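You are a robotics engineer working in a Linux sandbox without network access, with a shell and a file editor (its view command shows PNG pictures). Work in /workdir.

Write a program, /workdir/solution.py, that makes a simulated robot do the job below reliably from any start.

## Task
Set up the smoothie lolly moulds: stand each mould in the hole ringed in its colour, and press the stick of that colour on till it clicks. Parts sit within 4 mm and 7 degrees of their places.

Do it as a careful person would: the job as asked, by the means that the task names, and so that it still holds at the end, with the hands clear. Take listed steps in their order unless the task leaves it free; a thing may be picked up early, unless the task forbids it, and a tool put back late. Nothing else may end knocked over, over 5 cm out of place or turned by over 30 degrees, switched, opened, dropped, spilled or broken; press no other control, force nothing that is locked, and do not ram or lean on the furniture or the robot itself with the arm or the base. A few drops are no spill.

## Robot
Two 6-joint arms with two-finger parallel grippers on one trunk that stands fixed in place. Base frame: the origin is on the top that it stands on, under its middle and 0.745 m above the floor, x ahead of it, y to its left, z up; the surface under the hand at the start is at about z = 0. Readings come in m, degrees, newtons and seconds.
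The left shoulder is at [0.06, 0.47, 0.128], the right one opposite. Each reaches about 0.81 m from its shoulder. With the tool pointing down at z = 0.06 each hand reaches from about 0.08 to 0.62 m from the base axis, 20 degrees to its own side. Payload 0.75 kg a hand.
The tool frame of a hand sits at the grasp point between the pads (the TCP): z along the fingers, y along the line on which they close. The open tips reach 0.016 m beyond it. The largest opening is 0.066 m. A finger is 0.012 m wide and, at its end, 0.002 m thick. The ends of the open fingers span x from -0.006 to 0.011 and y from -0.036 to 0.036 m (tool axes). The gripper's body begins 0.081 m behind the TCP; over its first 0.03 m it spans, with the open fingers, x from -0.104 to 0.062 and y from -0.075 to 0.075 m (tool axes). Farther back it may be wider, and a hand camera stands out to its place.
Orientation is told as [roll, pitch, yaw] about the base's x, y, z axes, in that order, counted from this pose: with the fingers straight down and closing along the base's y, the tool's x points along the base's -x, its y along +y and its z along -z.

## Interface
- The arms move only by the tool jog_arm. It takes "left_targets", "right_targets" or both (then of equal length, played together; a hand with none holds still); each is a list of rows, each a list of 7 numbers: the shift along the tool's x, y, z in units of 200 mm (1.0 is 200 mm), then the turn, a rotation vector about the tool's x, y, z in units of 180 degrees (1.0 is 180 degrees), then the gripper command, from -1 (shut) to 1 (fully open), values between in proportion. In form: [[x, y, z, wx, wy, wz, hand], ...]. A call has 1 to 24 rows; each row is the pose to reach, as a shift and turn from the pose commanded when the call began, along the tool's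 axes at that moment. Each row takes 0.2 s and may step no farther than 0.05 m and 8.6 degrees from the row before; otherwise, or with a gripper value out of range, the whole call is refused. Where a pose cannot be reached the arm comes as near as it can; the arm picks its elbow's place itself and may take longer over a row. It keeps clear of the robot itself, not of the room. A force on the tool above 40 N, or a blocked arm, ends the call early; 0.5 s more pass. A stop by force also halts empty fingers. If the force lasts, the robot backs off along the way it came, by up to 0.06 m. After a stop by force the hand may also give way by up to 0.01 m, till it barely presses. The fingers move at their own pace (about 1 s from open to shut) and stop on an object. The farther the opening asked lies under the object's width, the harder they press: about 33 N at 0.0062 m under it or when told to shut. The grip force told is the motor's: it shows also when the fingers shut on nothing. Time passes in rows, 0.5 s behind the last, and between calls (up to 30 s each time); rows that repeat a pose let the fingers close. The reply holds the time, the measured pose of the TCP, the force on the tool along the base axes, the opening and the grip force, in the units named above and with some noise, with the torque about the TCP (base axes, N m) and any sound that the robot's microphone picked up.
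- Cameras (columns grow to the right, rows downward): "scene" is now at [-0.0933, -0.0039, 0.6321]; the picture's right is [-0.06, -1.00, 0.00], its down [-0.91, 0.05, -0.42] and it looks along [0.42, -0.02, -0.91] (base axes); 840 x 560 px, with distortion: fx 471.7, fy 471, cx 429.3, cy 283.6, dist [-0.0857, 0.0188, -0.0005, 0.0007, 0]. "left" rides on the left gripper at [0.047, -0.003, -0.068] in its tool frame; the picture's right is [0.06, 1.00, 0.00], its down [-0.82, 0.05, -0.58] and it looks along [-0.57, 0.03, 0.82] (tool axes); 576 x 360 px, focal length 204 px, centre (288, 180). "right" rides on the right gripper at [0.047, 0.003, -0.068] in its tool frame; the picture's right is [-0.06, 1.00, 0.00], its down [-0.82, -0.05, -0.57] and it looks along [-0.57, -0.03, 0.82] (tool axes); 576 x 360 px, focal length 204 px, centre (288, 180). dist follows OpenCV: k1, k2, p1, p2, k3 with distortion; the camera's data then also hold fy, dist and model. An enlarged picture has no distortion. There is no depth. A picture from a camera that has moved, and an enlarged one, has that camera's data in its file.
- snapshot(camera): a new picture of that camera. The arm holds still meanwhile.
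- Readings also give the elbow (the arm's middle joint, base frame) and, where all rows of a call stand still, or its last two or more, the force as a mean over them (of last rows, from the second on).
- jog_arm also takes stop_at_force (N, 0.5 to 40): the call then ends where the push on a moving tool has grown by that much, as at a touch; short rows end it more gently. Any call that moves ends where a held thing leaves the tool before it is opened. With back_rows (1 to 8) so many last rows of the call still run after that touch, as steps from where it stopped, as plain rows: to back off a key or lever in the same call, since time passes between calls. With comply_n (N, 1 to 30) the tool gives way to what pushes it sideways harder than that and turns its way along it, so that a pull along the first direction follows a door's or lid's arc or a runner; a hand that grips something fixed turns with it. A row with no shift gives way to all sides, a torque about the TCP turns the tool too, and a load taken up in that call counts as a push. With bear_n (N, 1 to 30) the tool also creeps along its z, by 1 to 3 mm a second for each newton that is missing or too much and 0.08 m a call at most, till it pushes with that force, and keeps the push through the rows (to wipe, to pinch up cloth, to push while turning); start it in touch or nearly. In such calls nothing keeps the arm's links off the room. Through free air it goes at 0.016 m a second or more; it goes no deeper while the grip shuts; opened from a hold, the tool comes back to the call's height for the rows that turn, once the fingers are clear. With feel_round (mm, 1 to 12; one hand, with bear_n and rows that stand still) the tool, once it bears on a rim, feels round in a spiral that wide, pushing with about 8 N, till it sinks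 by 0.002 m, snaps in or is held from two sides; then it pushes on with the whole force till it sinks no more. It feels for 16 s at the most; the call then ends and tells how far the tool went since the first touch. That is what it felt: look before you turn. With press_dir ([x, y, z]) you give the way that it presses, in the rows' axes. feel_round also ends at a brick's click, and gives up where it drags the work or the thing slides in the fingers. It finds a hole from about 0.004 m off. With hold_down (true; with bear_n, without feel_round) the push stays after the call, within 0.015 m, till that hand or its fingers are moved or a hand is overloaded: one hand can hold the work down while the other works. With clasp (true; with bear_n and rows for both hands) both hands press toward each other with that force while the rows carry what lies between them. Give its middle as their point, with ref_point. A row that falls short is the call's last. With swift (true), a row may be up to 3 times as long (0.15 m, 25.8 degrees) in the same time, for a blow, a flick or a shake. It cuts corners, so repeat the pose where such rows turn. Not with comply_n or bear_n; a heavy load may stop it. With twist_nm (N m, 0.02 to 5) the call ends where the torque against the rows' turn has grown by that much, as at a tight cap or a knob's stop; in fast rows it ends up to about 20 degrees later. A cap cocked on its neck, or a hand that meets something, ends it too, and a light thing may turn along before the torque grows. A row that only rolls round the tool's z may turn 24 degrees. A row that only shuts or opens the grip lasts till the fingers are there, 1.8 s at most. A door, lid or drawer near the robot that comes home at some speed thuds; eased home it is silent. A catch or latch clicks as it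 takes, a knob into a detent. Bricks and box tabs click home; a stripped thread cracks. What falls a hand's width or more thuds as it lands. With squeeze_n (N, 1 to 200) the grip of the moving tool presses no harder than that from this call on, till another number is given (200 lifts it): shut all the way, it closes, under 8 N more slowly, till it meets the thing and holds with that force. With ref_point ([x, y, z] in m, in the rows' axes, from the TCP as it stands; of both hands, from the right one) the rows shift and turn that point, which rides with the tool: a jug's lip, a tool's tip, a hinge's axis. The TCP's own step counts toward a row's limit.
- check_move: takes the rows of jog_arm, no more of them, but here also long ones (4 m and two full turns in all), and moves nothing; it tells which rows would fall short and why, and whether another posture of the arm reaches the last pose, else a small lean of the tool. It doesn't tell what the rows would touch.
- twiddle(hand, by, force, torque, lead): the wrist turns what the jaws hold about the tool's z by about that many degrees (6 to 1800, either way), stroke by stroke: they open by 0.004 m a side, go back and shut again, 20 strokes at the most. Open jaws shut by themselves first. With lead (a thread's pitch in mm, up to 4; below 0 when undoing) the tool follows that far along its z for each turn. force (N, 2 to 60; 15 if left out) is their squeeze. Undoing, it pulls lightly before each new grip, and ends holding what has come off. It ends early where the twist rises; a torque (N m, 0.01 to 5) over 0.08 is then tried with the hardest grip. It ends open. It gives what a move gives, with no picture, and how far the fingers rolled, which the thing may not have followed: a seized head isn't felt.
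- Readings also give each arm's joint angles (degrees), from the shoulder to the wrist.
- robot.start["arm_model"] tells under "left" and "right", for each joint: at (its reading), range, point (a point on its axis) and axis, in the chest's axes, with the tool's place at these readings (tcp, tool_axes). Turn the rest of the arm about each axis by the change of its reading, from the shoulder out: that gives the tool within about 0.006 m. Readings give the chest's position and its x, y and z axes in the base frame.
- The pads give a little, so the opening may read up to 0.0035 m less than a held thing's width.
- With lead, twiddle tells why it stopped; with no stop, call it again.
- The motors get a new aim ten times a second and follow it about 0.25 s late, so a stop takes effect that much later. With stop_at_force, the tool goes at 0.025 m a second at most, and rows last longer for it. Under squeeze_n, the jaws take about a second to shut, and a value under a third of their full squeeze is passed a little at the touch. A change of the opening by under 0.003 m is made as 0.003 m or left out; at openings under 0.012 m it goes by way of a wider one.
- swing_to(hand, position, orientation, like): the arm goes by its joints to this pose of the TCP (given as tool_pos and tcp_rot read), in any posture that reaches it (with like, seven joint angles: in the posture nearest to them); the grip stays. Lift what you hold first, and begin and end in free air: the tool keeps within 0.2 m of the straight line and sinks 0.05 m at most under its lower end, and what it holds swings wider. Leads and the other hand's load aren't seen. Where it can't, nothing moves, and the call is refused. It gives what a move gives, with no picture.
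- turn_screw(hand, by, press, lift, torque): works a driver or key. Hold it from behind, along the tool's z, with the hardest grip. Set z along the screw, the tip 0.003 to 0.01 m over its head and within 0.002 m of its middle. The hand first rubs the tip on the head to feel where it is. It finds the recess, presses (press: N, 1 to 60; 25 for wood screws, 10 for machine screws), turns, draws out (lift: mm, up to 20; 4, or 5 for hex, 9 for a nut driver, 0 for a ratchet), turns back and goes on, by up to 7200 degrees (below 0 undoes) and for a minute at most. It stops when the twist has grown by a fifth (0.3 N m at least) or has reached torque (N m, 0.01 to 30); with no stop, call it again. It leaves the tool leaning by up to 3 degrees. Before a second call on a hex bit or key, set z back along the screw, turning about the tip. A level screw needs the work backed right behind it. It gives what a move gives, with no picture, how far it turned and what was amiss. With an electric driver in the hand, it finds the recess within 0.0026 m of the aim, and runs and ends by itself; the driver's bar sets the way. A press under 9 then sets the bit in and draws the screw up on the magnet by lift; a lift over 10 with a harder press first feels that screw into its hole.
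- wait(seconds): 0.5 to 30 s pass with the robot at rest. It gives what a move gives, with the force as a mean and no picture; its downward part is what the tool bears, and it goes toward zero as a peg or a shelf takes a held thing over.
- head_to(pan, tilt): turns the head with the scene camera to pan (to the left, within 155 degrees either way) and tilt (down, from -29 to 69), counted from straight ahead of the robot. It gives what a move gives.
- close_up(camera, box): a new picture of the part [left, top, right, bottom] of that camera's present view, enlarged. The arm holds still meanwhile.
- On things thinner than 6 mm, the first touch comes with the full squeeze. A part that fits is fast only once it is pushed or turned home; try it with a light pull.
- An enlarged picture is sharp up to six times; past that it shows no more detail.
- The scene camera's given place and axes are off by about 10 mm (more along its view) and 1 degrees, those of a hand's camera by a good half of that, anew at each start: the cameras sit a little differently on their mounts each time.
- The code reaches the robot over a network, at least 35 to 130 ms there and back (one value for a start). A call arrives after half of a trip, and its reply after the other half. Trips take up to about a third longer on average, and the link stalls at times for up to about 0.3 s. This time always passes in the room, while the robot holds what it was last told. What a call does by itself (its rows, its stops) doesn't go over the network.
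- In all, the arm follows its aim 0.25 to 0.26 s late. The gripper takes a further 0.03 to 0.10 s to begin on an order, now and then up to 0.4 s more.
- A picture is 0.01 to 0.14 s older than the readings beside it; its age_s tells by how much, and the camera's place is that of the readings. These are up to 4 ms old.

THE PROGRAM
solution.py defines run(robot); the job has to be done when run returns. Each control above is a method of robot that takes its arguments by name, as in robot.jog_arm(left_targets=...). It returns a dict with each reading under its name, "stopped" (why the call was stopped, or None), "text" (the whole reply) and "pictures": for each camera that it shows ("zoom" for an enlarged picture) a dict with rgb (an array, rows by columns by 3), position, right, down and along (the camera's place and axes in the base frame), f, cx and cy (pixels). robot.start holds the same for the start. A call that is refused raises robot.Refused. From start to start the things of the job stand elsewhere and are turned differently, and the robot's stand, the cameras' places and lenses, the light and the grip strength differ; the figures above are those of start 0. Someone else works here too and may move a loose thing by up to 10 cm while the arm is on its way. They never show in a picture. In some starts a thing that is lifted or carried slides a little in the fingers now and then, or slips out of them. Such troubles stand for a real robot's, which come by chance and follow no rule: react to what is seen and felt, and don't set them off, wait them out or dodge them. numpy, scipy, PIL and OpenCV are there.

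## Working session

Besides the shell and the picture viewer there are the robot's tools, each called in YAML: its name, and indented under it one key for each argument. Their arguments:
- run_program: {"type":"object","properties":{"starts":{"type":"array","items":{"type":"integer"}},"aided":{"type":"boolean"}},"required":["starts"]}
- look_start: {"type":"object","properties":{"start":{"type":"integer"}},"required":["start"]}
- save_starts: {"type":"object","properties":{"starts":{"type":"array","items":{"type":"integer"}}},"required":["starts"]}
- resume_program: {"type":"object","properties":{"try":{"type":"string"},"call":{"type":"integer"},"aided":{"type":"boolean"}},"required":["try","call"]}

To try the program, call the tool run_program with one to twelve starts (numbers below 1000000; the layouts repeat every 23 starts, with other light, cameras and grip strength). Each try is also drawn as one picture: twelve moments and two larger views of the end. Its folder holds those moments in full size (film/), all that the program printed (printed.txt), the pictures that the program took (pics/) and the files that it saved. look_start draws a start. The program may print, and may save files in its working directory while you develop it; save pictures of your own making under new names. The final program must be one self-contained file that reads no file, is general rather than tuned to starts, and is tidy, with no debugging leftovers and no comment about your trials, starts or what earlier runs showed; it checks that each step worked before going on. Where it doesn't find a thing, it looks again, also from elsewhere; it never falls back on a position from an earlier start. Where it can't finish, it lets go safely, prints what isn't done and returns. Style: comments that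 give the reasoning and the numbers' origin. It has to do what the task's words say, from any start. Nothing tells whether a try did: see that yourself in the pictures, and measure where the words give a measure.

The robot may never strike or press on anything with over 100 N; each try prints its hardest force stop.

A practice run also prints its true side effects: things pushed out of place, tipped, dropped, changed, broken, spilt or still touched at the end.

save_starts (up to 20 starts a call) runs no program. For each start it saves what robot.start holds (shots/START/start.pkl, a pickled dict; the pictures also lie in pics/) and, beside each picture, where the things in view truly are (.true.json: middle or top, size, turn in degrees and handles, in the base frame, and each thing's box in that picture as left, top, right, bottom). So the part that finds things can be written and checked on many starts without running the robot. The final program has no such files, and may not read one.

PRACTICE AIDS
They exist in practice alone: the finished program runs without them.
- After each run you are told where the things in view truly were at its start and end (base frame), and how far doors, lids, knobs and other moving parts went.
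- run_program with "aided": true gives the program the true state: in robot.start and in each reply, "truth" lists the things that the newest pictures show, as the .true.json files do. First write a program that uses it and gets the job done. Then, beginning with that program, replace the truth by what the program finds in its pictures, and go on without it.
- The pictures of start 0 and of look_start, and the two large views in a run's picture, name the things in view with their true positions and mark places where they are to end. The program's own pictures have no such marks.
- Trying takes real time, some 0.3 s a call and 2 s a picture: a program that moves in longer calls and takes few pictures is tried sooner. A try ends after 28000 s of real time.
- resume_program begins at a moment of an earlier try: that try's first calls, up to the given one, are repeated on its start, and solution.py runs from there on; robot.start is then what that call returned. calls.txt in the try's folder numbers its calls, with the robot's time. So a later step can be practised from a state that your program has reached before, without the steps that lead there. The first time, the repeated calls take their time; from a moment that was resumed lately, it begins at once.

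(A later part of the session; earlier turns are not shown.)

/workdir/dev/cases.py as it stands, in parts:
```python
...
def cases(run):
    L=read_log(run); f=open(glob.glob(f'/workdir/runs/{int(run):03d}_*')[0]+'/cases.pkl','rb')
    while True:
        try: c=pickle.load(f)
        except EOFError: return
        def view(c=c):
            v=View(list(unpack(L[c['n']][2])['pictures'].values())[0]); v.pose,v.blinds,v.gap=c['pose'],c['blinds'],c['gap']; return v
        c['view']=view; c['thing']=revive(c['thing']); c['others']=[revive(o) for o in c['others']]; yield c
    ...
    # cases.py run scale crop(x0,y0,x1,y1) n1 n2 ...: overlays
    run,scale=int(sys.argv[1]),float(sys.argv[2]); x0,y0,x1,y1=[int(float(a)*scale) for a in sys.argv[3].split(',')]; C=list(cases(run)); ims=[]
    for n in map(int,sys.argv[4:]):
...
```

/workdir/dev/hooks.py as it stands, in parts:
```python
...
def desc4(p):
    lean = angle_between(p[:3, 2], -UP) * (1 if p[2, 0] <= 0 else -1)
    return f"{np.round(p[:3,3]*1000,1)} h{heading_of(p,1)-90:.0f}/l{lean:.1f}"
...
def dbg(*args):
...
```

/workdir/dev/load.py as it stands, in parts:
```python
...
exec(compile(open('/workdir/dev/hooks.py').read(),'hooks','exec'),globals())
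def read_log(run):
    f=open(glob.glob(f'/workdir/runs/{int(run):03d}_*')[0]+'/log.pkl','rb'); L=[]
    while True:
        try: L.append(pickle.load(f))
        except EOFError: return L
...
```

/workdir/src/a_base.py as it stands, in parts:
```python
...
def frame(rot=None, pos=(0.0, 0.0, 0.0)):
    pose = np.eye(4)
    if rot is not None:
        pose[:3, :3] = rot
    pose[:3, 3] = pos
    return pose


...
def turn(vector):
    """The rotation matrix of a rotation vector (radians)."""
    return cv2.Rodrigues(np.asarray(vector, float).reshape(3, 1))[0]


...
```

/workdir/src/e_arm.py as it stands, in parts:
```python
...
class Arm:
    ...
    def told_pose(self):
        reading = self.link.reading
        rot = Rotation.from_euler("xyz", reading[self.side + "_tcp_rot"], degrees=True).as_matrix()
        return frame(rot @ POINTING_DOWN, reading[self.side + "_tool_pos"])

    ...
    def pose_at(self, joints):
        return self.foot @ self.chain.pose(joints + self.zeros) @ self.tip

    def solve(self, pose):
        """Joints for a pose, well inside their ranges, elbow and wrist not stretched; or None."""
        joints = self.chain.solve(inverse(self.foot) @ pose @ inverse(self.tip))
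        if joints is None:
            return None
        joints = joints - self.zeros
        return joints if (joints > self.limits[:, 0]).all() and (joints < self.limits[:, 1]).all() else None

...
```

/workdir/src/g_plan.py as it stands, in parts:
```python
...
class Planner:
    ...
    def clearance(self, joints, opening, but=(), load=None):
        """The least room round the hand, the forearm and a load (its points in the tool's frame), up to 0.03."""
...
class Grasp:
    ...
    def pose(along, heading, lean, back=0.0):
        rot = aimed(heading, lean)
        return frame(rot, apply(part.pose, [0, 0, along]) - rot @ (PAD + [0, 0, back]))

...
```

```bash
cd /workdir; cat > dev/ev.sh <<'E'
# ev.sh run start [pattern] [width]
grep -E "${3:-SETBACK|entered|pressed|carry|END|Trace|Error}" /workdir/runs/0$1_start$2/dbg.txt | sed 's/left_wrist[^|]*|//; s/left_mean[^|]*|//; s/right_wrist_force[^|]*|//; s/right_mean[^|]*|//; s/ h0\/l-*180.0//' | cut -c1-${4:-150}
E
python3 - <<'E'
s=open('/workdir/dev/load.py').read()
s=s.replace("""def read_log(run):
    f=open(glob.glob(f'/workdir/runs/{int(run):03d}_*')[0]+'/log.pkl','rb')""","""def rundir(run):
    a=str(run).split('_'); return glob.glob(f'/workdir/runs/{int(a[0]):03d}_start'+(a[1] if a[1:] else '*'))[0]
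def read_log(run):
    f=open(rundir(run)+'/log.pkl','rb')""")
open('/workdir/dev/load.py','w').write(s)
s=open('/workdir/dev/cases.py').read()
s=s.replace("glob.glob(f'/workdir/runs/{int(run):03d}_*')[0]","rundir(run)").replace("run,scale=int(sys.argv[1])","run,scale=sys.argv[1]")
open('/workdir/dev/cases.py','w').write(s)
E
bash dev/ev.sh 15 47 "green-stick|green-mould|SETB|entered|pressed|END" 170 | tail -40; echo; bash dev/ev.sh 15 48 "." 170 | grep -B8 -A6 SETBACK
```

```text
[109 p40] carry green-mould left 0.0002644 [302.  362.4  92.4] h-30/l0.0 [257.3 142.5 104. ] h-0/l-180.0
[111 p41] spot green-mould q0.94 n129 d[0.4 0.3 0.3] tilt0.1 TRUE-err[ 0.  -0.2  0.7] t0
[113 p42] spot green-mould q0.95 n166 d[0.1 0.1 0.1] tilt0.1 TRUE-err[ 0.  -0.1  0.8] t0
[118 p43] hold green-mould q0.93 n170 d[ 1.  -0.  -0.8] tilt0.9 TRUE-err[ 0.5 -0.8 -0.1] t0 [ 1.8 -0.1 -6.1] h-30/l-0.7
[120 p44] hold green-mould q0.92 n168 d[-0.   0.   0.1] tilt0.9 TRUE-err[ 0.1 -0.5 -0.4] t0 [ 1.9 -0.1 -6.1] h-31/l-0.7
[124 p45] hold green-mould q0.95 n151 d[-0.1  0.   0.1] tilt0.5 TRUE-err[-0.2  0.2 -0.1] t1 [ 2.  -0.2 -6.3] h-31/l-1.0
[132 p46] spot green-mould q0.92 n133 d[-0.3 -0.8  0.8] tilt0.1 TRUE-err[0.2 0.4 0.5] t0
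[207 p64] carry green-stick right 3.026 [ 167.4 -178.2  107.9] h88/l36.0 [257.5 141.8 104.5] h-0/l-180.0
[209 p65] spot green-stick q0.65 n51 d[-0.2 -0.8  0.1] tilt0.5 TRUE-err[-0.  -0.8 -0.5] t0
[211 p66] spot green-stick q0.92 n123 d[ 0.1  0.5 -0.2] tilt0.6 TRUE-err[ 0.  -0.4 -0.7] t0
[215 p67] hold green-stick q0.91 n135 d[-0.5  0.   0.4] tilt0.9 TRUE-err[ 0.3 -0.5 -0.9] t1 [16.6  0.  17.9] h89/l-35.8
[217 p68] hold green-stick q0.75 n110 d[ 0.  -0.1  0. ] tilt0.7 TRUE-err[0.4 0.1 0.1] t0 [16.6  0.  17.8] h88/l-35.9
[217 p68] goal green-mould q1.00 n78 d[ 0.1 -0.2 -0.1] tilt0.0 TRUE-err[0.3 0.2 0.4] t0
[224 p69] hold green-stick q0.61 n69 d[ 0.   0.  -0.2] tilt0.5 TRUE-err[0.4 0.1 0.3] t0 [16.7 -0.  17.9] h88/l-36.1
[224 p69] goal green-mould q0.90 n99 d[ 0.2 -0.2  0. ] tilt0.0 TRUE-err[0.4 0.1 0.6] t0
[229 p69] entered [-0.4 -0.1 -0.9] [ 2.  -0.1  5.9]
[230 p69] pressed 12 [ 1.4  3.3 -0.5] {'snap'}
[234 p70] spot green-stick q0.80 n110 d[-0.1 -1.6  0.1] tilt0.7 TRUE-err[ 0.1  0.5 -0.6] t0
[262 p75] entered [ 0.3 -0.2  0.9] [ 0.8 -0.9  6.5]
[263 p75] pressed 12 [ 0.5 -3.9 -0.3] {'snap'}
[292 p81] entered [-0.4 -0.1 -0.4] [1.8 0.5 6.1]
[293 p81] pressed 12 [0.2 0.7 0.3] {'snap'}
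[314 p87] entered [ 0.4 -0.   1.5] [0.5 1.3 7.8]
[315 p87] pressed 12 [0.6 3.4 0.2] {'snap'}
[342 p93] entered [-0.4  1.5  3.8] [0.2 0.4 4.8]
[343 p93] pressed 12 [ 0.1  2.7 -0. ] {'snap'}
[370 p99] entered [-0.1  0.4  0.7] [-0.7  0.5  4.9]
[371 p99] pressed 12 [0.2 2.3 0.3] {'snap'}
[382 p104] confirm green-stick q0.42 n70 d[ 4.  -1.   0.3] tilt2.6 TRUE-err[-0.1 -0.3 -1.3] t9
[385 p107] END cpu 49.69 clock 544.9

[356 p99] over goal [-0.8 -0.4 -1.8]
[359 p99] set down [0.5 0.3 0.3]
[362 p100] spot red-stick q0.94 n62 d[-0.3 -0.  -1.7] tilt0.5 TRUE-err[-0.8  0.6 -1.4] t0
[363 p100] carry red-stick left 5 [ 181.  -151.7  107.1] h-121/l36.0 [200.2  93.  104.1] h1/l-180.0
[366 p101] spot red-stick q0.90 n66 d[ 0.7 -0.4  0.3] tilt0.2 TRUE-err[ 0.   0.2 -1.1] t0
[368 p102] spot red-stick q0.89 n108 d[-0.6 -0.5 -0.4] tilt0.4 TRUE-err[-0.6 -0.2 -1.5] t0
[374 p102] at grasp [ 0.3 -0.9  1.1]
[375 p102] gripped 0.0112 21.1
[375 p102] SETBACK the left arm cannot reach that way
[377 p103] hold red-stick q0.92 n105 d[-0.3  1.1  1.8] tilt0.6 TRUE-err[-0.5 -0.3 -0.7] t0 [14.7  0.3 17. ] h-88/l-35.4
[379 p104] hold red-stick q0.95 n124 d[-0.  -0.   0.1] tilt0.7 TRUE-err[-0.5 -0.  -0.2] t1 [14.7  0.3 17. ] h-88/l-35.2
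[384 p104] over goal [ 1.8 -1.  -0.1]
[387 p104] set down [-0.1  0.3  0.9]
[390 p105] spot red-stick q0.94 n116 d[ 0.2  0.  -0.8] tilt0.5 TRUE-err[-0.6 -0.2 -1.2] t0
[395 p107] confirm purple-stick q0.73 n126 d[ 0.9 -0.2  0. ] tilt0.3 TRUE-err[ 1.1 -0.6 -1.7] t0
```

```bash
cd /workdir; bash dev/ev.sh 15 62 "." 170 | grep -B7 -A3 SETBACK | cut -c1-170 | head -70
```

```text
[187 p60] spot yellow-mould q0.99 n132 d[-0.6  0.2 -1.9] tilt0.3 TRUE-err[-0.1 -0.5  0.4] t0
[197 p60] carry orange-mould left 1.467 [170.8 361.3  23.3] h-94/l-30.0 [268.1 254.1  33.6] h-180/l95.0
[200 p61] spot orange-mould q1.00 n116 d[0.1 1.3 0.7] tilt85.4 TRUE-err[-0.7  0.9  1. ] t85
[202 p62] spot orange-mould q0.99 n152 d[-0.  0.  0.] tilt85.3 TRUE-err[-0.7  1.   0.9] t85
[203 p62] at grasp [-0.5  0.  -0.1]
[204 p62] gripped 0.0301 18.4
[206 p63] hold orange-mould q0.70 n98 d[  1.3  -2.8 -19.3] tilt104.0 TRUE-err[ 0.  -2.6  0.3] t109 [45.3  0.8 49.2] h-179/l-133.8
[206 p63] SETBACK the orange mould cannot be set down there as it sits in the fingers
[208 p64] hold orange-mould q0.58 n83 d[ 0.1 -0.  -1.3] tilt104.0 TRUE-err[-0.4 -3.1 -1.2] t110 [44.7  0.9 50.3] h-178/l-134.0
[208 p64] SETBACK there is no place to put the orange mould down
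[216 p66] confirm purple-stick q0.89 n162 d[ 0.2 -0.1 -0.3] tilt0.4 TRUE-err[ 0.4 -0.1 -1.1] t0
[217 p67] confirm blue-stick q0.87 n154 d[ 0.2 -0.1 -0.3] tilt0.3 TRUE-err[ 0.4 -0.2 -1.2] t0
[218 p68] confirm green-stick q0.97 n184 d[ 0.1 -0.1 -0.3] tilt0.6 TRUE-err[ 0.3 -0.2 -1.1] t0
--
[371 p107] spot purple-stick q0.70 n52 d[-0.1 -0.5 -0.4] tilt0.4 TRUE-err[-0.5  0.8 -1.2] t0
[371 p107] carry red-stick right 2.926 [ 238.1 -239.1  107.4] h79/l36.0 [183.7  81.8 104.4] h-0/l180.0
[373 p108] spot red-stick q0.97 n70 d[-0.8 -0.  -0.2] tilt0.2 TRUE-err[-0.4 -0.3 -1.3] t0
[375 p109] spot red-stick q0.97 n126 d[0.  0.7 0. ] tilt0.5 TRUE-err[-0.4  0.4 -1.2] t0
[377 p109] at grasp [-0.6 -0.3 -0.6]
[378 p109] gripped 0.0109 32.7
[380 p110] hold red-stick q0.84 n126 d[ 1.1 -0.4  0.9] tilt0.8 TRUE-err[-0.1  0.9 -0.8] t1 [15.  -0.1 17.7] h87/l-35.9
[380 p110] SETBACK the red stick cannot be set down there as it sits in the fingers
[382 p111] hold red-stick q0.85 n130 d[-0.  -0.  -0.2] tilt1.3 TRUE-err[-0.6  0.5 -0.7] t0 [15.2 -0.  17.9] h87/l-36.5
[384 p112] hold red-stick q0.84 n129 d[-0.  -0.1  0.2] tilt0.5 TRUE-err[-0.6  0.9 -0.9] t0 [15.2 -0.  17.7] h86/l-36.5
[385 p112] over goal [-0.8 -0.3 -1.2]
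--
[402 p123] confirm red-mould q0.97 n213 d[-0.4 -0.2  0.2] tilt0.5 TRUE-err[-0.1  0.6  0.6] t0
[402 p123] carry red-stick right 2.931 [ 238.6 -239.6  107.3] h79/l36.0 [183.4  81.6 104.4] h-0/l180.0
[404 p124] spot red-stick q1.00 n81 d[-0.6  0.4 -0. ] tilt0.2 TRUE-err[-0.6 -0.4 -1.3] t0
[406 p125] spot red-stick q0.95 n125 d[-0.4  0.2  0. ] tilt0.5 TRUE-err[-1.1 -0.2 -1.3] t0
[410 p125] at grasp [0.1 0.1 0.5]
[411 p125] gripped 0.0109 33.1
[413 p126] hold red-stick q0.84 n127 d[0.6 0.3 0.9] tilt1.2 TRUE-err[-0.3  0.7 -0.6] t1 [14.9 -0.1 17.5] h87/l-36.2
[413 p126] SETBACK the red stick cannot be set down there as it sits in the fingers
[415 p127] hold red-stick q0.87 n136 d[-0.1 -0.2 -0.1] tilt1.7 TRUE-err[-0.   0.3 -0.9] t0 [15.1 -0.  17.5] h87/l-36.9
[417 p128] hold red-stick q0.83 n130 d[0.1 0.1 0. ] tilt0.1 TRUE-err[-0.1 -0.2 -0.4] t1 [15.  -0.1 17.6] h87/l-36.6
[418 p128] over goal [ 0.2  0.4 -0. ]
--
  File "solution.py", line 1833, in run
    try: _run(_Spy(robot))
         ~~~~^^^^^^^^^^^^^
  File "solution.py", line 1753, in run
    job.work()
    ~~~~~~~~^^
  File "solution.py", line 1741, in work
    dbg("SETBACK", setback)
    ~~~^^^^^^^^^^^^^^^^^^^^
  File "solution.py", line 1804, in dbg
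    if STATE["sb"].count(str(args[1])) >= 3 or len(STATE["sb"]) > 7: raise RuntimeError("dev stop: " + str(args[1]))
```

```bash
cd /workdir; sed -n '/^\[293/,$p' runs/015_start47/dbg.txt | grep -v -E "eased|EVENT" | cut -c1-160 | head -60; python3 - <<'E'
import sys; sys.path.insert(0,'/workdir/dev')
from load import *
L=read_log('15_47'); prev=None
for i,(n,k,r) in enumerate(L):
    for t in r.get('truth') or []:
        if t['name']=='green lolly stick' and i>225:
            s=(t['centre'],t['tilt'])
            if s!=prev: print(i,n,s)
            prev=s
E
```

```text
[293 p81] pressed 12 [0.2 0.7 0.3] {'snap'}
[297 p82] spot purple-stick q0.76 n59 d[-1.  -0.  -0.1] tilt1.5 TRUE-err[ 0.2  1.  -0.3] t0
[297 p82] carry red-stick right 3.084 [ 242.7 -178.6  107.5] h80/l36.0 [189.9 142.  104.2] h-0/l-180.0
[299 p83] spot red-stick q0.93 n63 d[-0.7 -0.8  0.2] tilt0.4 TRUE-err[-0.3 -0.9 -0.8] t0
[301 p84] spot red-stick q0.91 n124 d[ 0.5  0.7 -0.2] tilt0.5 TRUE-err[ 0.2 -0.2 -1. ] t0
[303 p84] at grasp [-0.2  0.5 -0.5]
[304 p84] gripped 0.0109 33.2
[306 p85] hold red-stick q0.88 n130 d[-0.7  0.4  0.8] tilt0.8 TRUE-err[-0.1 -0.4  0. ] t1 [15.4  0.  18.3] h89/l-35.9
[308 p86] hold red-stick q0.75 n110 d[-0.  -0.2  0.1] tilt0.7 TRUE-err[ 0.4 -0.   0.3] t0 [15.5  0.1 18.2] h88/l-35.9
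[308 p86] goal red-mould q1.00 n76 d[ 0.  -0.1 -0. ] tilt0.0 TRUE-err[-0.4 -0.9  0.2] t0
[309 p86] over goal [ 0.9  0.  -0.9]
[311 p87] hold red-stick q0.64 n72 d[ 0.   0.1 -0.1] tilt0.2 TRUE-err[0.5 0.8 0.3] t0 [15.5  0.1 18.3] h88/l-35.8
[311 p87] goal red-mould q0.97 n111 d[ 0.1  0.2 -0.1] tilt0.0 TRUE-err[-0.2 -0.5  0.1] t0
[314 p87] entered [ 0.4 -0.   1.5] [0.5 1.3 7.8]
[315 p87] pressed 12 [0.6 3.4 0.2] {'snap'}
[319 p88] spot red-stick q0.86 n98 d[-0.3 -3.1 -0.9] tilt1.5 TRUE-err[-0.   0.1 -1.3] t0
[319 p88] carry orange-stick right 1.655 [ 316.9 -178.5  107.3] h-259/l24.0 [190.1  73.8 104.2] h-0/l-180.0
[321 p89] spot orange-stick q0.79 n70 d[-0.5  0.3 -0.1] tilt0.6 TRUE-err[-0.4  0.4 -0.8] t0
[323 p90] spot orange-stick q0.77 n90 d[-0.  -0.1  0.4] tilt0.5 TRUE-err[-0.4  0.2 -0.4] t0
[325 p90] at grasp [ 0.8 -0.4 -0.6]
[326 p90] gripped 0.0109 32.8
[328 p91] hold orange-stick q0.93 n113 d[-0.4 -0.1  0.5] tilt0.3 TRUE-err[0.1 1.  0. ] t0 [12.   0.1 20.7] h-270/l24.0
[330 p92] hold orange-stick q0.66 n80 d[ 0.2 -0.2 -0.1] tilt1.2 TRUE-err[ 0.3  0.4 -0.1] t1 [12.3 -0.1 20.7] h-269/l24.4
[330 p92] goal orange-mould q0.95 n104 d[ 0.  -0.1  0.1] tilt0.1 TRUE-err[ 0.1 -0.1  0.2] t0
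[334 p92] over goal [-0.8 -0.  -0.7]
[336 p93] hold orange-stick q0.68 n67 d[-0.  -0.1  0.2] tilt0.2 TRUE-err[ 0.5 -0.2  0.4] t1 [12.3 -0.1 20.5] h-269/l24.7
[336 p93] goal orange-mould q0.91 n78 d[ 0.1 -0.2  0.3] tilt0.1 TRUE-err[ 0.3 -0.2  0.4] t0
[342 p93] entered [-0.4  1.5  3.8] [0.2 0.4 4.8]
[343 p93] pressed 12 [ 0.1  2.7 -0. ] {'snap'}
[347 p94] spot orange-stick q0.61 n72 d[-0.2 -1.7 -0. ] tilt1.8 TRUE-err[ 0.1  0.1 -0.4] t0
[347 p94] carry yellow-stick right 0.3237 [167.4 -97.6 107. ] h-266/l12.0 [189.6   5.8 104.3] h-0/l-180.0
[349 p95] spot yellow-stick q0.84 n70 d[-0.1 -0.2  0.7] tilt0.4 TRUE-err[ 0.  -0.2  0.2] t0
[351 p96] spot yellow-stick q0.88 n88 d[ 0.   0.4 -0.7] tilt0.4 TRUE-err[ 0.1  0.2 -0.5] t0
[354 p96] at grasp [ 1.  -0.6  0.2]
[355 p96] gripped 0.0109 32.7
[357 p97] hold yellow-stick q0.86 n83 d[-0.9 -0.1  0.4] tilt0.3 TRUE-err[-0.3 -0.1 -0.3] t0 [ 8.  -0.  20.7] h-269/l11.7
[359 p98] hold yellow-stick q0.71 n69 d[ 0.1 -0.1 -0.2] tilt0.3 TRUE-err[ 0.1 -0.1 -0.4] t1 [ 8.1 -0.1 20.8] h-269/l11.7
[359 p98] goal yellow-mould q0.93 n63 d[0.1 0.  0. ] tilt0.3 TRUE-err[ 0.1 -0.1  0.4] t0
[362 p98] over goal [0.6 0.5 0.6]
[364 p99] hold yellow-stick q0.69 n61 d[-0.  -0.2  0.2] tilt0.4 TRUE-err[ 0.6 -0.1 -0.5] t1 [ 8.2 -0.1 20.6] h-269/l11.7
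[364 p99] goal yellow-mould q0.85 n41 d[ 0.2 -0.2 -0. ] tilt0.3 TRUE-err[ 0.2 -0.3  0.3] t0
[370 p99] entered [-0.1  0.4  0.7] [-0.7  0.5  4.9]
[371 p99] pressed 12 [0.2 2.3 0.3] {'snap'}
[375 p100] spot yellow-stick q0.57 n57 d[-0.4 -1.1  0. ] tilt1.5 TRUE-err[ 0.7 -0.3 -0.1] t0
[380 p102] confirm purple-stick q0.75 n123 d[-0.1  0.  -0.3] tilt0.2 TRUE-err[ 0.  -0.2 -0.7] t0
[381 p103] confirm blue-stick q0.77 n125 d[-0.1  0.6 -0.2] tilt0.3 TRUE-err[-0.1 -0.5 -0.8] t0
[382 p104] confirm green-stick q0.42 n70 d[ 4.  -1.   0.3] tilt2.6 TRUE-err[-0.1 -0.3 -1.3] t9
[383 p105] confirm yellow-stick q0.73 n119 d[-0.2  0.2 -0.1] tilt0.5 TRUE-err[ 0.4 -0.3 -0.2] t0
[384 p106] confirm orange-stick q0.70 n112 d[ 0. -0.  0.] tilt0.4 TRUE-err[ 0.  -0.2 -0.4] t0
[385 p107] confirm red-stick q0.68 n109 d[ 0.4 -0.1  0. ] tilt0.3 TRUE-err[ 0.3 -0.2 -1.3] t0
[385 p107] END cpu 49.69 clock 544.9
226 jog_arm ([0.259, 0.137, 0.107], 1)
227 jog_arm ([0.259, 0.137, 0.108], 1)
228 jog_arm ([0.261, 0.137, 0.108], 1)
229 jog_arm ([0.262, 0.137, 0.103], 1)
230 jog_arm ([0.261, 0.14, 0.097], 1)
231 jog_arm ([0.261, 0.139, 0.097], 1)
232 jog_arm ([0.261, 0.138, 0.097], 0)
235 jog_arm ([0.265, 0.138, 0.098], 9)
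```

View /workdir/runs/015_start47/film.png

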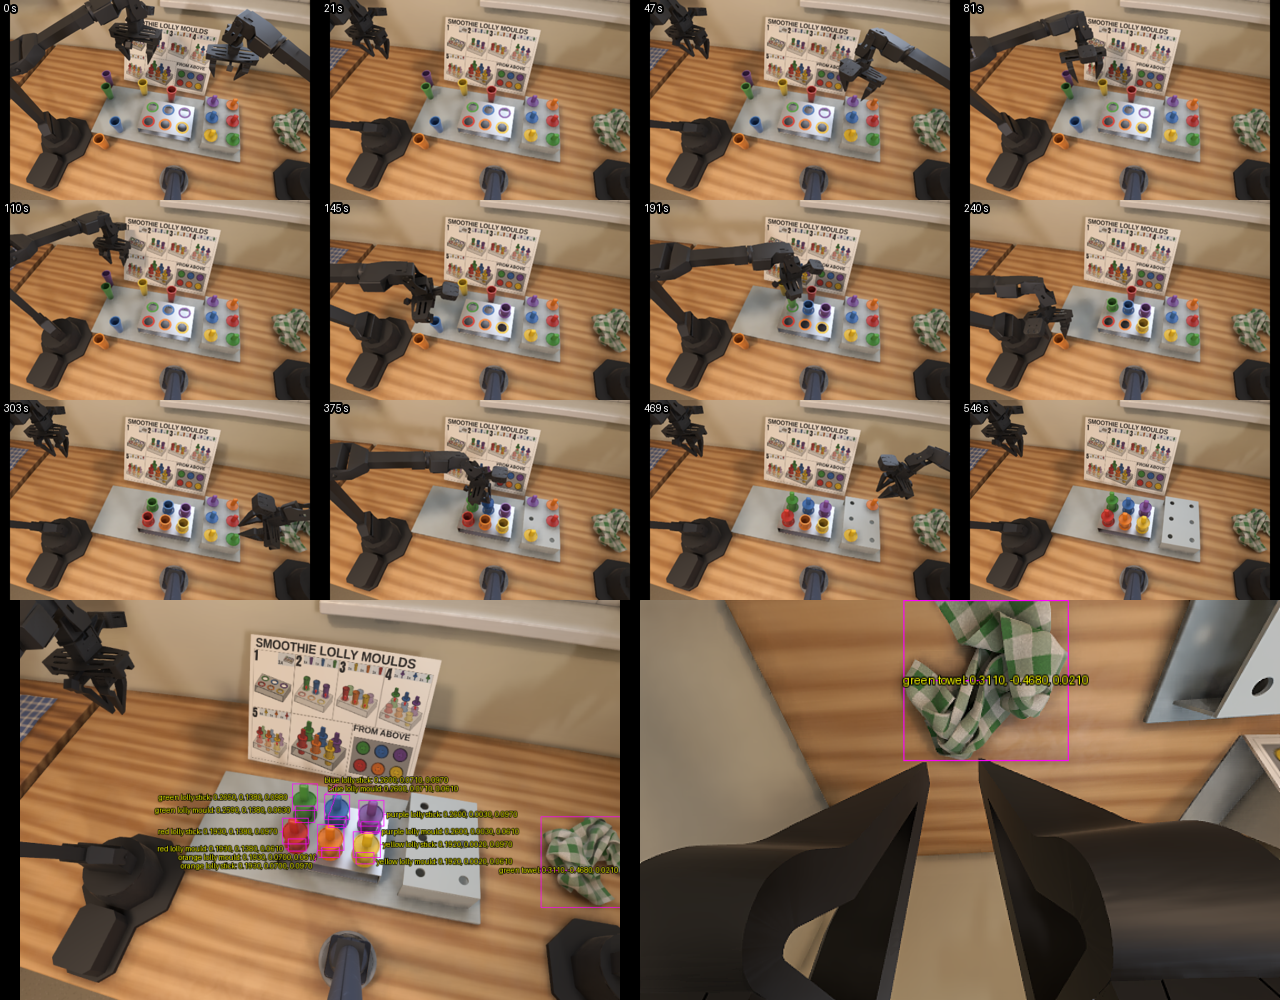

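```bash
cd /workdir/dev; cat >> load.py <<'E'
def state(run,n):
    """The job as saved at call n, with a robot that permits everything."""
    class R:
        class Refused(Exception): pass
        def check_move(s,**k): return dict(text='ok')
    class U(pickle.Unpickler):
        def persistent_load(s,i): return R() if i=='robot' else None if i=='big' else globals()[i[4:]]
        def find_class(s,m,n): return globals()[n] if n in globals() and not m.startswith(('numpy','collections')) else super().find_class(m,n)
    j=STATE['job']=U(open(rundir(run)+f'/state{n}.pkl','rb')).load(); return j
E
ls ../runs/015_start47/state*; python3 - <<'E'
from load import *
L=read_log('15_47'); j=state('15_47',234)
for i in range(229,238):
    n,k,r=L[i]; print(i,n,list(k),len(k.get('right_targets',[])),r.get('right_tool_pos'),r.get('right_width'),r.get('right_wrist_force'))
h=j.handlers[1]; arm=h.arm; print(desc4(arm.pose), j.scene.sticks['green'].pose[:3,3])
base=arm.told_pose()
for row in L[235][1]['right_targets'][:8]:
    p=base@frame(turn(np.array(row[3:6])*np.pi),np.array(row[:3])*.2); q=arm.chain.solve(p); print(desc4(arm.pose_at(q)),round(h.clearance(q,arm.opening)*1000,1),q)
print(h.clearance(arm.joints,arm.opening),arm.joints,arm.lag)
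E
```

```text
../runs/015_start47/state105.pkl
../runs/015_start47/state132.pkl
../runs/015_start47/state155.pkl
../runs/015_start47/state182.pkl
../runs/015_start47/state206.pkl
../runs/015_start47/state234.pkl
../runs/015_start47/state267.pkl
../runs/015_start47/state297.pkl
../runs/015_start47/state319.pkl
../runs/015_start47/state347.pkl
../runs/015_start47/state375.pkl
../runs/015_start47/state385.pkl
../runs/015_start47/state48.pkl
../runs/015_start47/state73.pkl
229 jog_arm ['right_targets'] 5 [0.2679, 0.1366, 0.1395] 0.0109 [-0.5, 0.4, 2.2]
230 jog_arm ['right_targets', 'bear_n', 'press_dir'] 8 [0.268, 0.1399, 0.1332] 0.0109 [1.7, 4.3, 14.9]
231 jog_arm ['right_targets', 'bear_n', 'press_dir'] 12 [0.2671, 0.139, 0.1334] 0.0109 [-5.6, -11.1, 3.6]
232 jog_arm ['right_targets'] 3 [0.2678, 0.1396, 0.1338] 0.0207 [2.0, 4.6, 2.1]
233 jog_arm ['right_targets'] 6 [0.2666, 0.1379, 0.167] 0.0207 [1.1, 2.4, -6.4]
234 snapshot ['camera'] 0 None None None
235 jog_arm ['right_targets'] 23 [0.414, -0.3801, 0.2637] 0.0207 [10.7, 1.2, 3.0]
236 jog_arm ['right_targets'] 9 [0.3058, -0.4974, 0.2697] 0.0207 [7.8, -0.6, 3.4]
237 jog_arm ['left_targets'] 0 [0.3051, -0.4977, 0.2695] 0.0207 [4.5, -0.2, 1.5]
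[259.4 145.7 162.3] h89/l36.2 [0.3 0.1 0.1]
[283.  124.6 164.9] h86/l34.4 5.0 [ 63.7  35.4  56.   18.7  56.7 -28.5]
[304.7 104.2 171.5] h83/l33.2 30.0 [ 61.2  33.5  57.7  18.2  58.1 -27.9]
[324.9  82.8 177.8] h81/l32.0 30.0 [ 58.7  31.6  59.3  17.6  59.5 -27.3]
[343.6  60.5 184. ] h78/l30.8 30.0 [ 56.1  29.7  60.9  17.1  60.9 -26.8]
[360.8  37.3 190.1] h75/l29.6 30.0 [ 53.6  27.7  62.6  16.5  62.3 -26.2]
[376.4  13.5 195.9] h72/l28.4 30.0 [ 51.1  25.8  64.2  16.   63.7 -25.6]
[390.4 -11.  201.6] h69/l27.2 30.0 [ 48.6  23.9  65.9  15.4  65.1 -25. ]
[402.7 -35.9 207.1] h67/l26.0 30.0 [ 46.   22.   67.5  14.9  66.5 -24.4]
0.001302744424801468 [ 66.4  37.3  53.9  19.3  55.3 -29.1] [ 0.  -0.8 -0.3 -0.1  0.1  0.1]
```

```bash
cd /workdir/dev; python3 - <<'E'
from load import *
L=read_log('15_62'); prev=None
for i,(n,k,r) in enumerate(L):
    for t in r.get('truth') or []:
        if t['name']=='orange lolly mould':
            s=(t['centre'],t['tilt'],t['yaw'])
            if s!=prev: print(i,n,s,r.get('left_width'),r.get('left_finger_force'))
            prev=s
E
cd ..; bash dev/ev.sh 15 62 "carry|SETB" 170;  bash dev/ev.sh 15 56 "blue-mould" 170; bash dev/ev.sh 15 48 "purple-mould" 170; bash dev/ev.sh 15 62 "blue-mould" 170; cd dev;  python3 cases.py 15_62 1 0,0,576,360 202 206 208
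```

```text
0 start ([0.181, 0.391, 0.018], 85, -8.0) 0.0659 0.0
205 jog_arm ([0.181, 0.393, 0.084], 109, 14.0) 0.0298 18.6
207 jog_arm ([0.18, 0.394, 0.195], 110, 15.0) 0.0301 18.0
209 check_move ([0.18, 0.393, 0.195], 110, 15.0) None None
210 jog_arm ([0.197, 0.246, 0.098], 110, 15.0) 0.0301 18.5
211 jog_arm ([0.199, 0.242, 0.051], 110, 15.0) 0.0301 18.3
212 jog_arm ([0.199, 0.237, 0.03], 85, -10.0) 0.041 0.0
250 jog_arm ([0.199, 0.238, 0.03], 86, -9.0) 0.0387 17.1
251 jog_arm ([0.199, 0.238, 0.098], 85, -9.0) 0.0387 17.7
254 jog_arm ([0.212, 0.14, 0.151], 58, 8.0) 0.0387 17.7
255 jog_arm ([0.18, 0.066, 0.14], 1, 45.0) 0.0387 17.6
256 jog_arm ([0.192, 0.019, 0.118], 0, 46.0) 0.0387 17.2
258 jog_arm ([0.191, 0.021, 0.114], 1, 45.0) 0.0387 18.0
259 jog_arm ([0.193, 0.017, 0.116], 1, 46.0) 0.0387 17.5
260 jog_arm ([0.192, 0.02, 0.116], 1, 45.0) 0.0387 17.1
261 jog_arm ([0.191, 0.021, 0.084], 1, 46.0) 0.0387 17.8
263 jog_arm ([0.191, 0.021, 0.081], 1, 46.0) 0.0387 17.9
264 jog_arm ([0.192, 0.019, 0.083], 1, 45.0) 0.0387 17.4
265 jog_arm ([0.192, 0.02, 0.081], 1, 46.0) 0.0387 17.0
266 jog_arm ([0.192, 0.02, 0.065], 1, 46.0) 0.0387 17.3
267 jog_arm ([0.192, 0.019, 0.064], 1, 46.0) 0.0387 17.7
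268 jog_arm ([0.191, 0.019, 0.061], 0, 46.0) 0.0518 0.0
[50 p31] carry purple-mould left 0.2378 [384.3 337.1  80.7] h-15/l12.0 [251.5 -53.8 104. ] h-0/l180.0
[96 p37] carry blue-mould left 1.614 [ 54.1 187.7  25.4] h2/l-30.0 [338.2 414.2  21.6] h-90/l95.0
[116 p42] carry blue-mould left 1.885 [338.9 419.2  27.7] h-269/l45.0 [251.6  14.2 104. ] h-0/l180.0
[139 p48] carry green-mould left 0.0006573 [310.4 247.   92.5] h-45/l0.0 [251.7  82.2 104. ] h-0/l180.0
[163 p54] carry yellow-mould right 0.2532 [347.6   0.2  92.7] h60/l12.0 [183.5 -53.7 104. ] h-0/l180.0
[197 p60] carry orange-mould left 1.467 [170.8 361.3  23.3] h-94/l-30.0 [268.1 254.1  33.6] h-180/l95.0
[206 p63] SETBACK the orange mould cannot be set down there as it sits in the fingers
[208 p64] SETBACK there is no place to put the orange mould down
[242 p77] carry orange-mould left 3.677 [194.2 269.9  38.4] h-95/l45.0 [183.6  14.3 104. ] h-0/l180.0
[270 p83] carry red-mould left 0.2352 [347.4  76.7  93. ] h-60/l12.0 [183.7  82.3 104. ] h-0/l180.0
[291 p89] carry green-stick right 1.144 [ 162.6 -238.6  107.3] h89/l24.0 [251.9  81.5 104.4] h-0/l180.0
[315 p95] carry blue-stick right 0.2951 [ 238.  -158.5  106.7] h82/l12.0 [251.4  13.6 103.9] h-0/l180.0
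[340 p101] carry purple-stick right 0.2021 [ 312.  -158.6  106.2] h-254/l0.0 [251.9 -53.7 104.2] h-0/l180.0
[371 p107] carry red-stick right 2.926 [ 238.1 -239.1  107.4] h79/l36.0 [183.7  81.8 104.4] h-0/l180.0
[380 p110] SETBACK the red stick cannot be set down there as it sits in the fingers
[402 p123] carry red-stick right 2.931 [ 238.6 -239.6  107.3] h79/l36.0 [183.4  81.6 104.4] h-0/l180.0
[413 p126] SETBACK the red stick cannot be set down there as it sits in the fingers
[436 p139] carry red-stick right 2.95 [ 238.3 -239.5  107.1] h80/l36.0 [183.4  81.6 104.4] h-0/l180.0
    if not self.carry_next():
  File "solution.py", line 1847, in _carry_saving
    return _carry(self)
  File "solution.py", line 1701, in carry_next
    dbg("SETBACK", setback)
[76 p34] carry blue-mould left 1.014 [ 63.5 144.   23.6] h-1/l-30.0 [356.3 388.   21.6] h-45/l95.0
[78 p35] spot blue-mould q0.98 n93 d[ 0.2  0.7 -0.2] tilt84.9 TRUE-err[ 0.5  0.3 -1. ] t85
[80 p36] spot blue-mould q0.99 n121 d[-0.2 -0.1  0.4] tilt84.9 TRUE-err[ 0.3  0.1 -0.6] t85
[85 p37] hold blue-mould q0.87 n119 d[ 1.  -0.4 -2.4] tilt84.8 TRUE-err[ 1.2  0.8 -3. ] t85 [5.6 0.4 8.7] h-181/l-115.0
[88 p38] hold blue-mould q0.94 n130 d[ 0.1 -0.2 -0.8] tilt85.7 TRUE-err[-1.4  0.8 -1.9] t85 [5.4 0.4 9.5] h-181/l-115.7
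[93 p39] spot blue-mould q0.81 n92 d[-1.2  1.8 -0.6] tilt85.1 TRUE-err[-0.9  1.5  0.6] t85
[93 p39] carry blue-mould left 0.1398 [354.9 391.2  24.4] h-45/l-35.0 [305.6 -24.  104. ]
[96 p40] spot blue-mould q0.95 n97 d[ 1.2 -1.  -0.4] tilt85.0 TRUE-err[0.4 0.6 0.2] t85
[98 p41] spot blue-mould q0.93 n119 d[-0.1  0.3 -0.2] tilt84.8 TRUE-err[-0.1  0.4 -0.1] t85
[105 p42] hold blue-mould q0.86 n105 d[-0.3  0.1 -2.3] tilt85.1 TRUE-err[-1.  -0.3 -2.5] t85 [-2.  -0.6  4. ] h-0/l-50.1
[108 p43] hold blue-mould q0.90 n108 d[1.5 0.7 0. ] tilt0.4 TRUE-err[-2.4 -1.8 -0.7] t0 [-1.  -0.   2.8] h-1/l-49.9
[112 p44] hold blue-mould q0.94 n93 d[-1.6 -0.9 -0.1] tilt0.6 TRUE-err[-3.2 -3.  -0.6] t1 [-2.1 -0.6  4.2] h-0/l-50.3
[120 p45] spot blue-mould q0.81 n113 d[-0.4 -0.7 -1.6] tilt0.2 TRUE-err[ 0.1 -0.8  0.5] t0
[273 p79] goal blue-mould q0.92 n35 d[0.5 0.5 0.1] tilt0.2 TRUE-err[ 0.6 -0.3  0.6] t0
[275 p80] goal blue-mould q0.75 n15 d[0.6 0.4 0.1] tilt0.2 TRUE-err[ 0.7 -0.4  0.6] t0
[56 p29] carry purple-mould left 0.6899 [279.3 436.7  23.8] h83/l-35.0 [269.8 -41.1 104. ] h1/l-180.0
[60 p30] spot purple-mould q0.77 n81 d[-0.6 -1.4  0.6] tilt85.8 TRUE-err[-1.2 -2.3  1.1] t85
[62 p31] spot purple-mould q0.87 n116 d[ 0.2  2.7 -1. ] tilt85.4 TRUE-err[-0.8  0.4 -0.2] t85
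[67 p32] hold purple-mould q0.91 n103 d[ 0.4 -0.4 -1.4] tilt85.4 TRUE-err[-0.3  0.8 -1.2] t86 [-2.2 -0.2  2.8] h0/l-50.5
[70 p33] hold purple-mould q0.88 n99 d[1.7 1.1 0. ] tilt1.0 TRUE-err[-0.4 -0.2 -1.3] t1 [-0.9  0.3  1.3] h0/l-50.8
[73 p34] hold purple-mould q0.83 n80 d[-0.1 -0.1 -0.1] tilt0.5 TRUE-err[-0.8  0.1 -1. ] t1 [-0.9  0.3  1.5] h0/l-50.5
[81 p35] spot purple-mould q0.97 n146 d[ 0.5  0.1 -0.4] tilt0.1 TRUE-err[0.4 0.3 0. ] t0
[271 p81] goal purple-mould q0.94 n33 d[ 0.2 -0.6  0.1] tilt0.1 TRUE-err[ 0.6 -0.3  0.1] t0
[276 p82] goal purple-mould q0.67 n10 d[ 0.1 -1.  -0.1] tilt0.1 TRUE-err[ 0.5 -0.7 -0. ] t0
[96 p37] carry blue-mould left 1.614 [ 54.1 187.7  25.4] h2/l-30.0 [338.2 414.2  21.6] h-90/l95.0
[98 p38] spot blue-mould q1.00 n110 d[-1.2  0.3  0.1] tilt85.3 TRUE-err[ 0.3 -0.3  0.4] t85
[100 p39] spot blue-mould q0.89 n125 d[-0.   0.6 -0.3] tilt85.2 TRUE-err[ 0.3  0.2 -0. ] t85
[106 p40] hold blue-mould q0.97 n166 d[ 0.5 -0.8  0.3] tilt84.8 TRUE-err[-0.8  1.  -0.3] t85 [33.7 -0.1 23.7] h-180/l-115.2
[110 p41] hold blue-mould q0.88 n149 d[-0. -0. -0.] tilt84.8 TRUE-err[-0.4 -0.5  0.4] t85 [33.7 -0.1 23.7] h-180/l-115.1
[116 p42] spot blue-mould q0.96 n128 d[ 0.9 -0.1  0.2] tilt85.2 TRUE-err[-0.2 -0.3  1.3] t85
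[116 p42] carry blue-mould left 1.885 [338.9 419.2  27.7] h-269/l45.0 [251.6  14.2 104. ] h-0/l180.0
[119 p43] spot blue-mould q0.98 n135 d[-0.5  0.   0.2] tilt85.5 TRUE-err[-0.2 -0.2  1.7] t85
[121 p44] spot blue-mould q0.98 n203 d[ 0.1  0.3 -0.3] tilt85.7 TRUE-err[0.1 0.1 1.6] t85
[127 p45] hold blue-mould q0.89 n147 d[-0.   1.9 -0.4] tilt86.4 TRUE-err[-0.5  2.1  2. ] t86 [5.7 0.1 0.8] h-180/l-40.4
[130 p46] hold blue-mould q0.94 n156 d[ 0.1 -0.1  0.1] tilt0.6 TRUE-err[-0.1  0.7 -0.8] t1 [ 5.8 -0.   0.7] h-180/l-40.8
[134 p47] hold blue-mould q0.96 n160 d[ 0.  -0.   0.1] tilt0.3 TRUE-err[-0.3  0.5 -1.4] t1 [ 5.9 -0.1  0.7] h-180/l-41.1
[139 p48] spot blue-mould q0.86 n113 d[-0.1 -1.3 -2.4] tilt0.3 TRUE-err[-0.1  1.1 -0.1] t0
[223 p73] confirm blue-mould q0.99 n220 d[-0.3 -0.4  0.1] tilt0.4 TRUE-err[0.  0.4 0. ] t0
[327 p99] goal blue-mould q0.92 n68 d[ 0.1  0.5 -0.2] tilt0.4 TRUE-err[ 0.2 -0.2 -0.3] t0
[329 p100] goal blue-mould q0.86 n50 d[-0.   0.3 -0. ] tilt0.4 TRUE-err[ 0.1 -0.3 -0.1] t0
```

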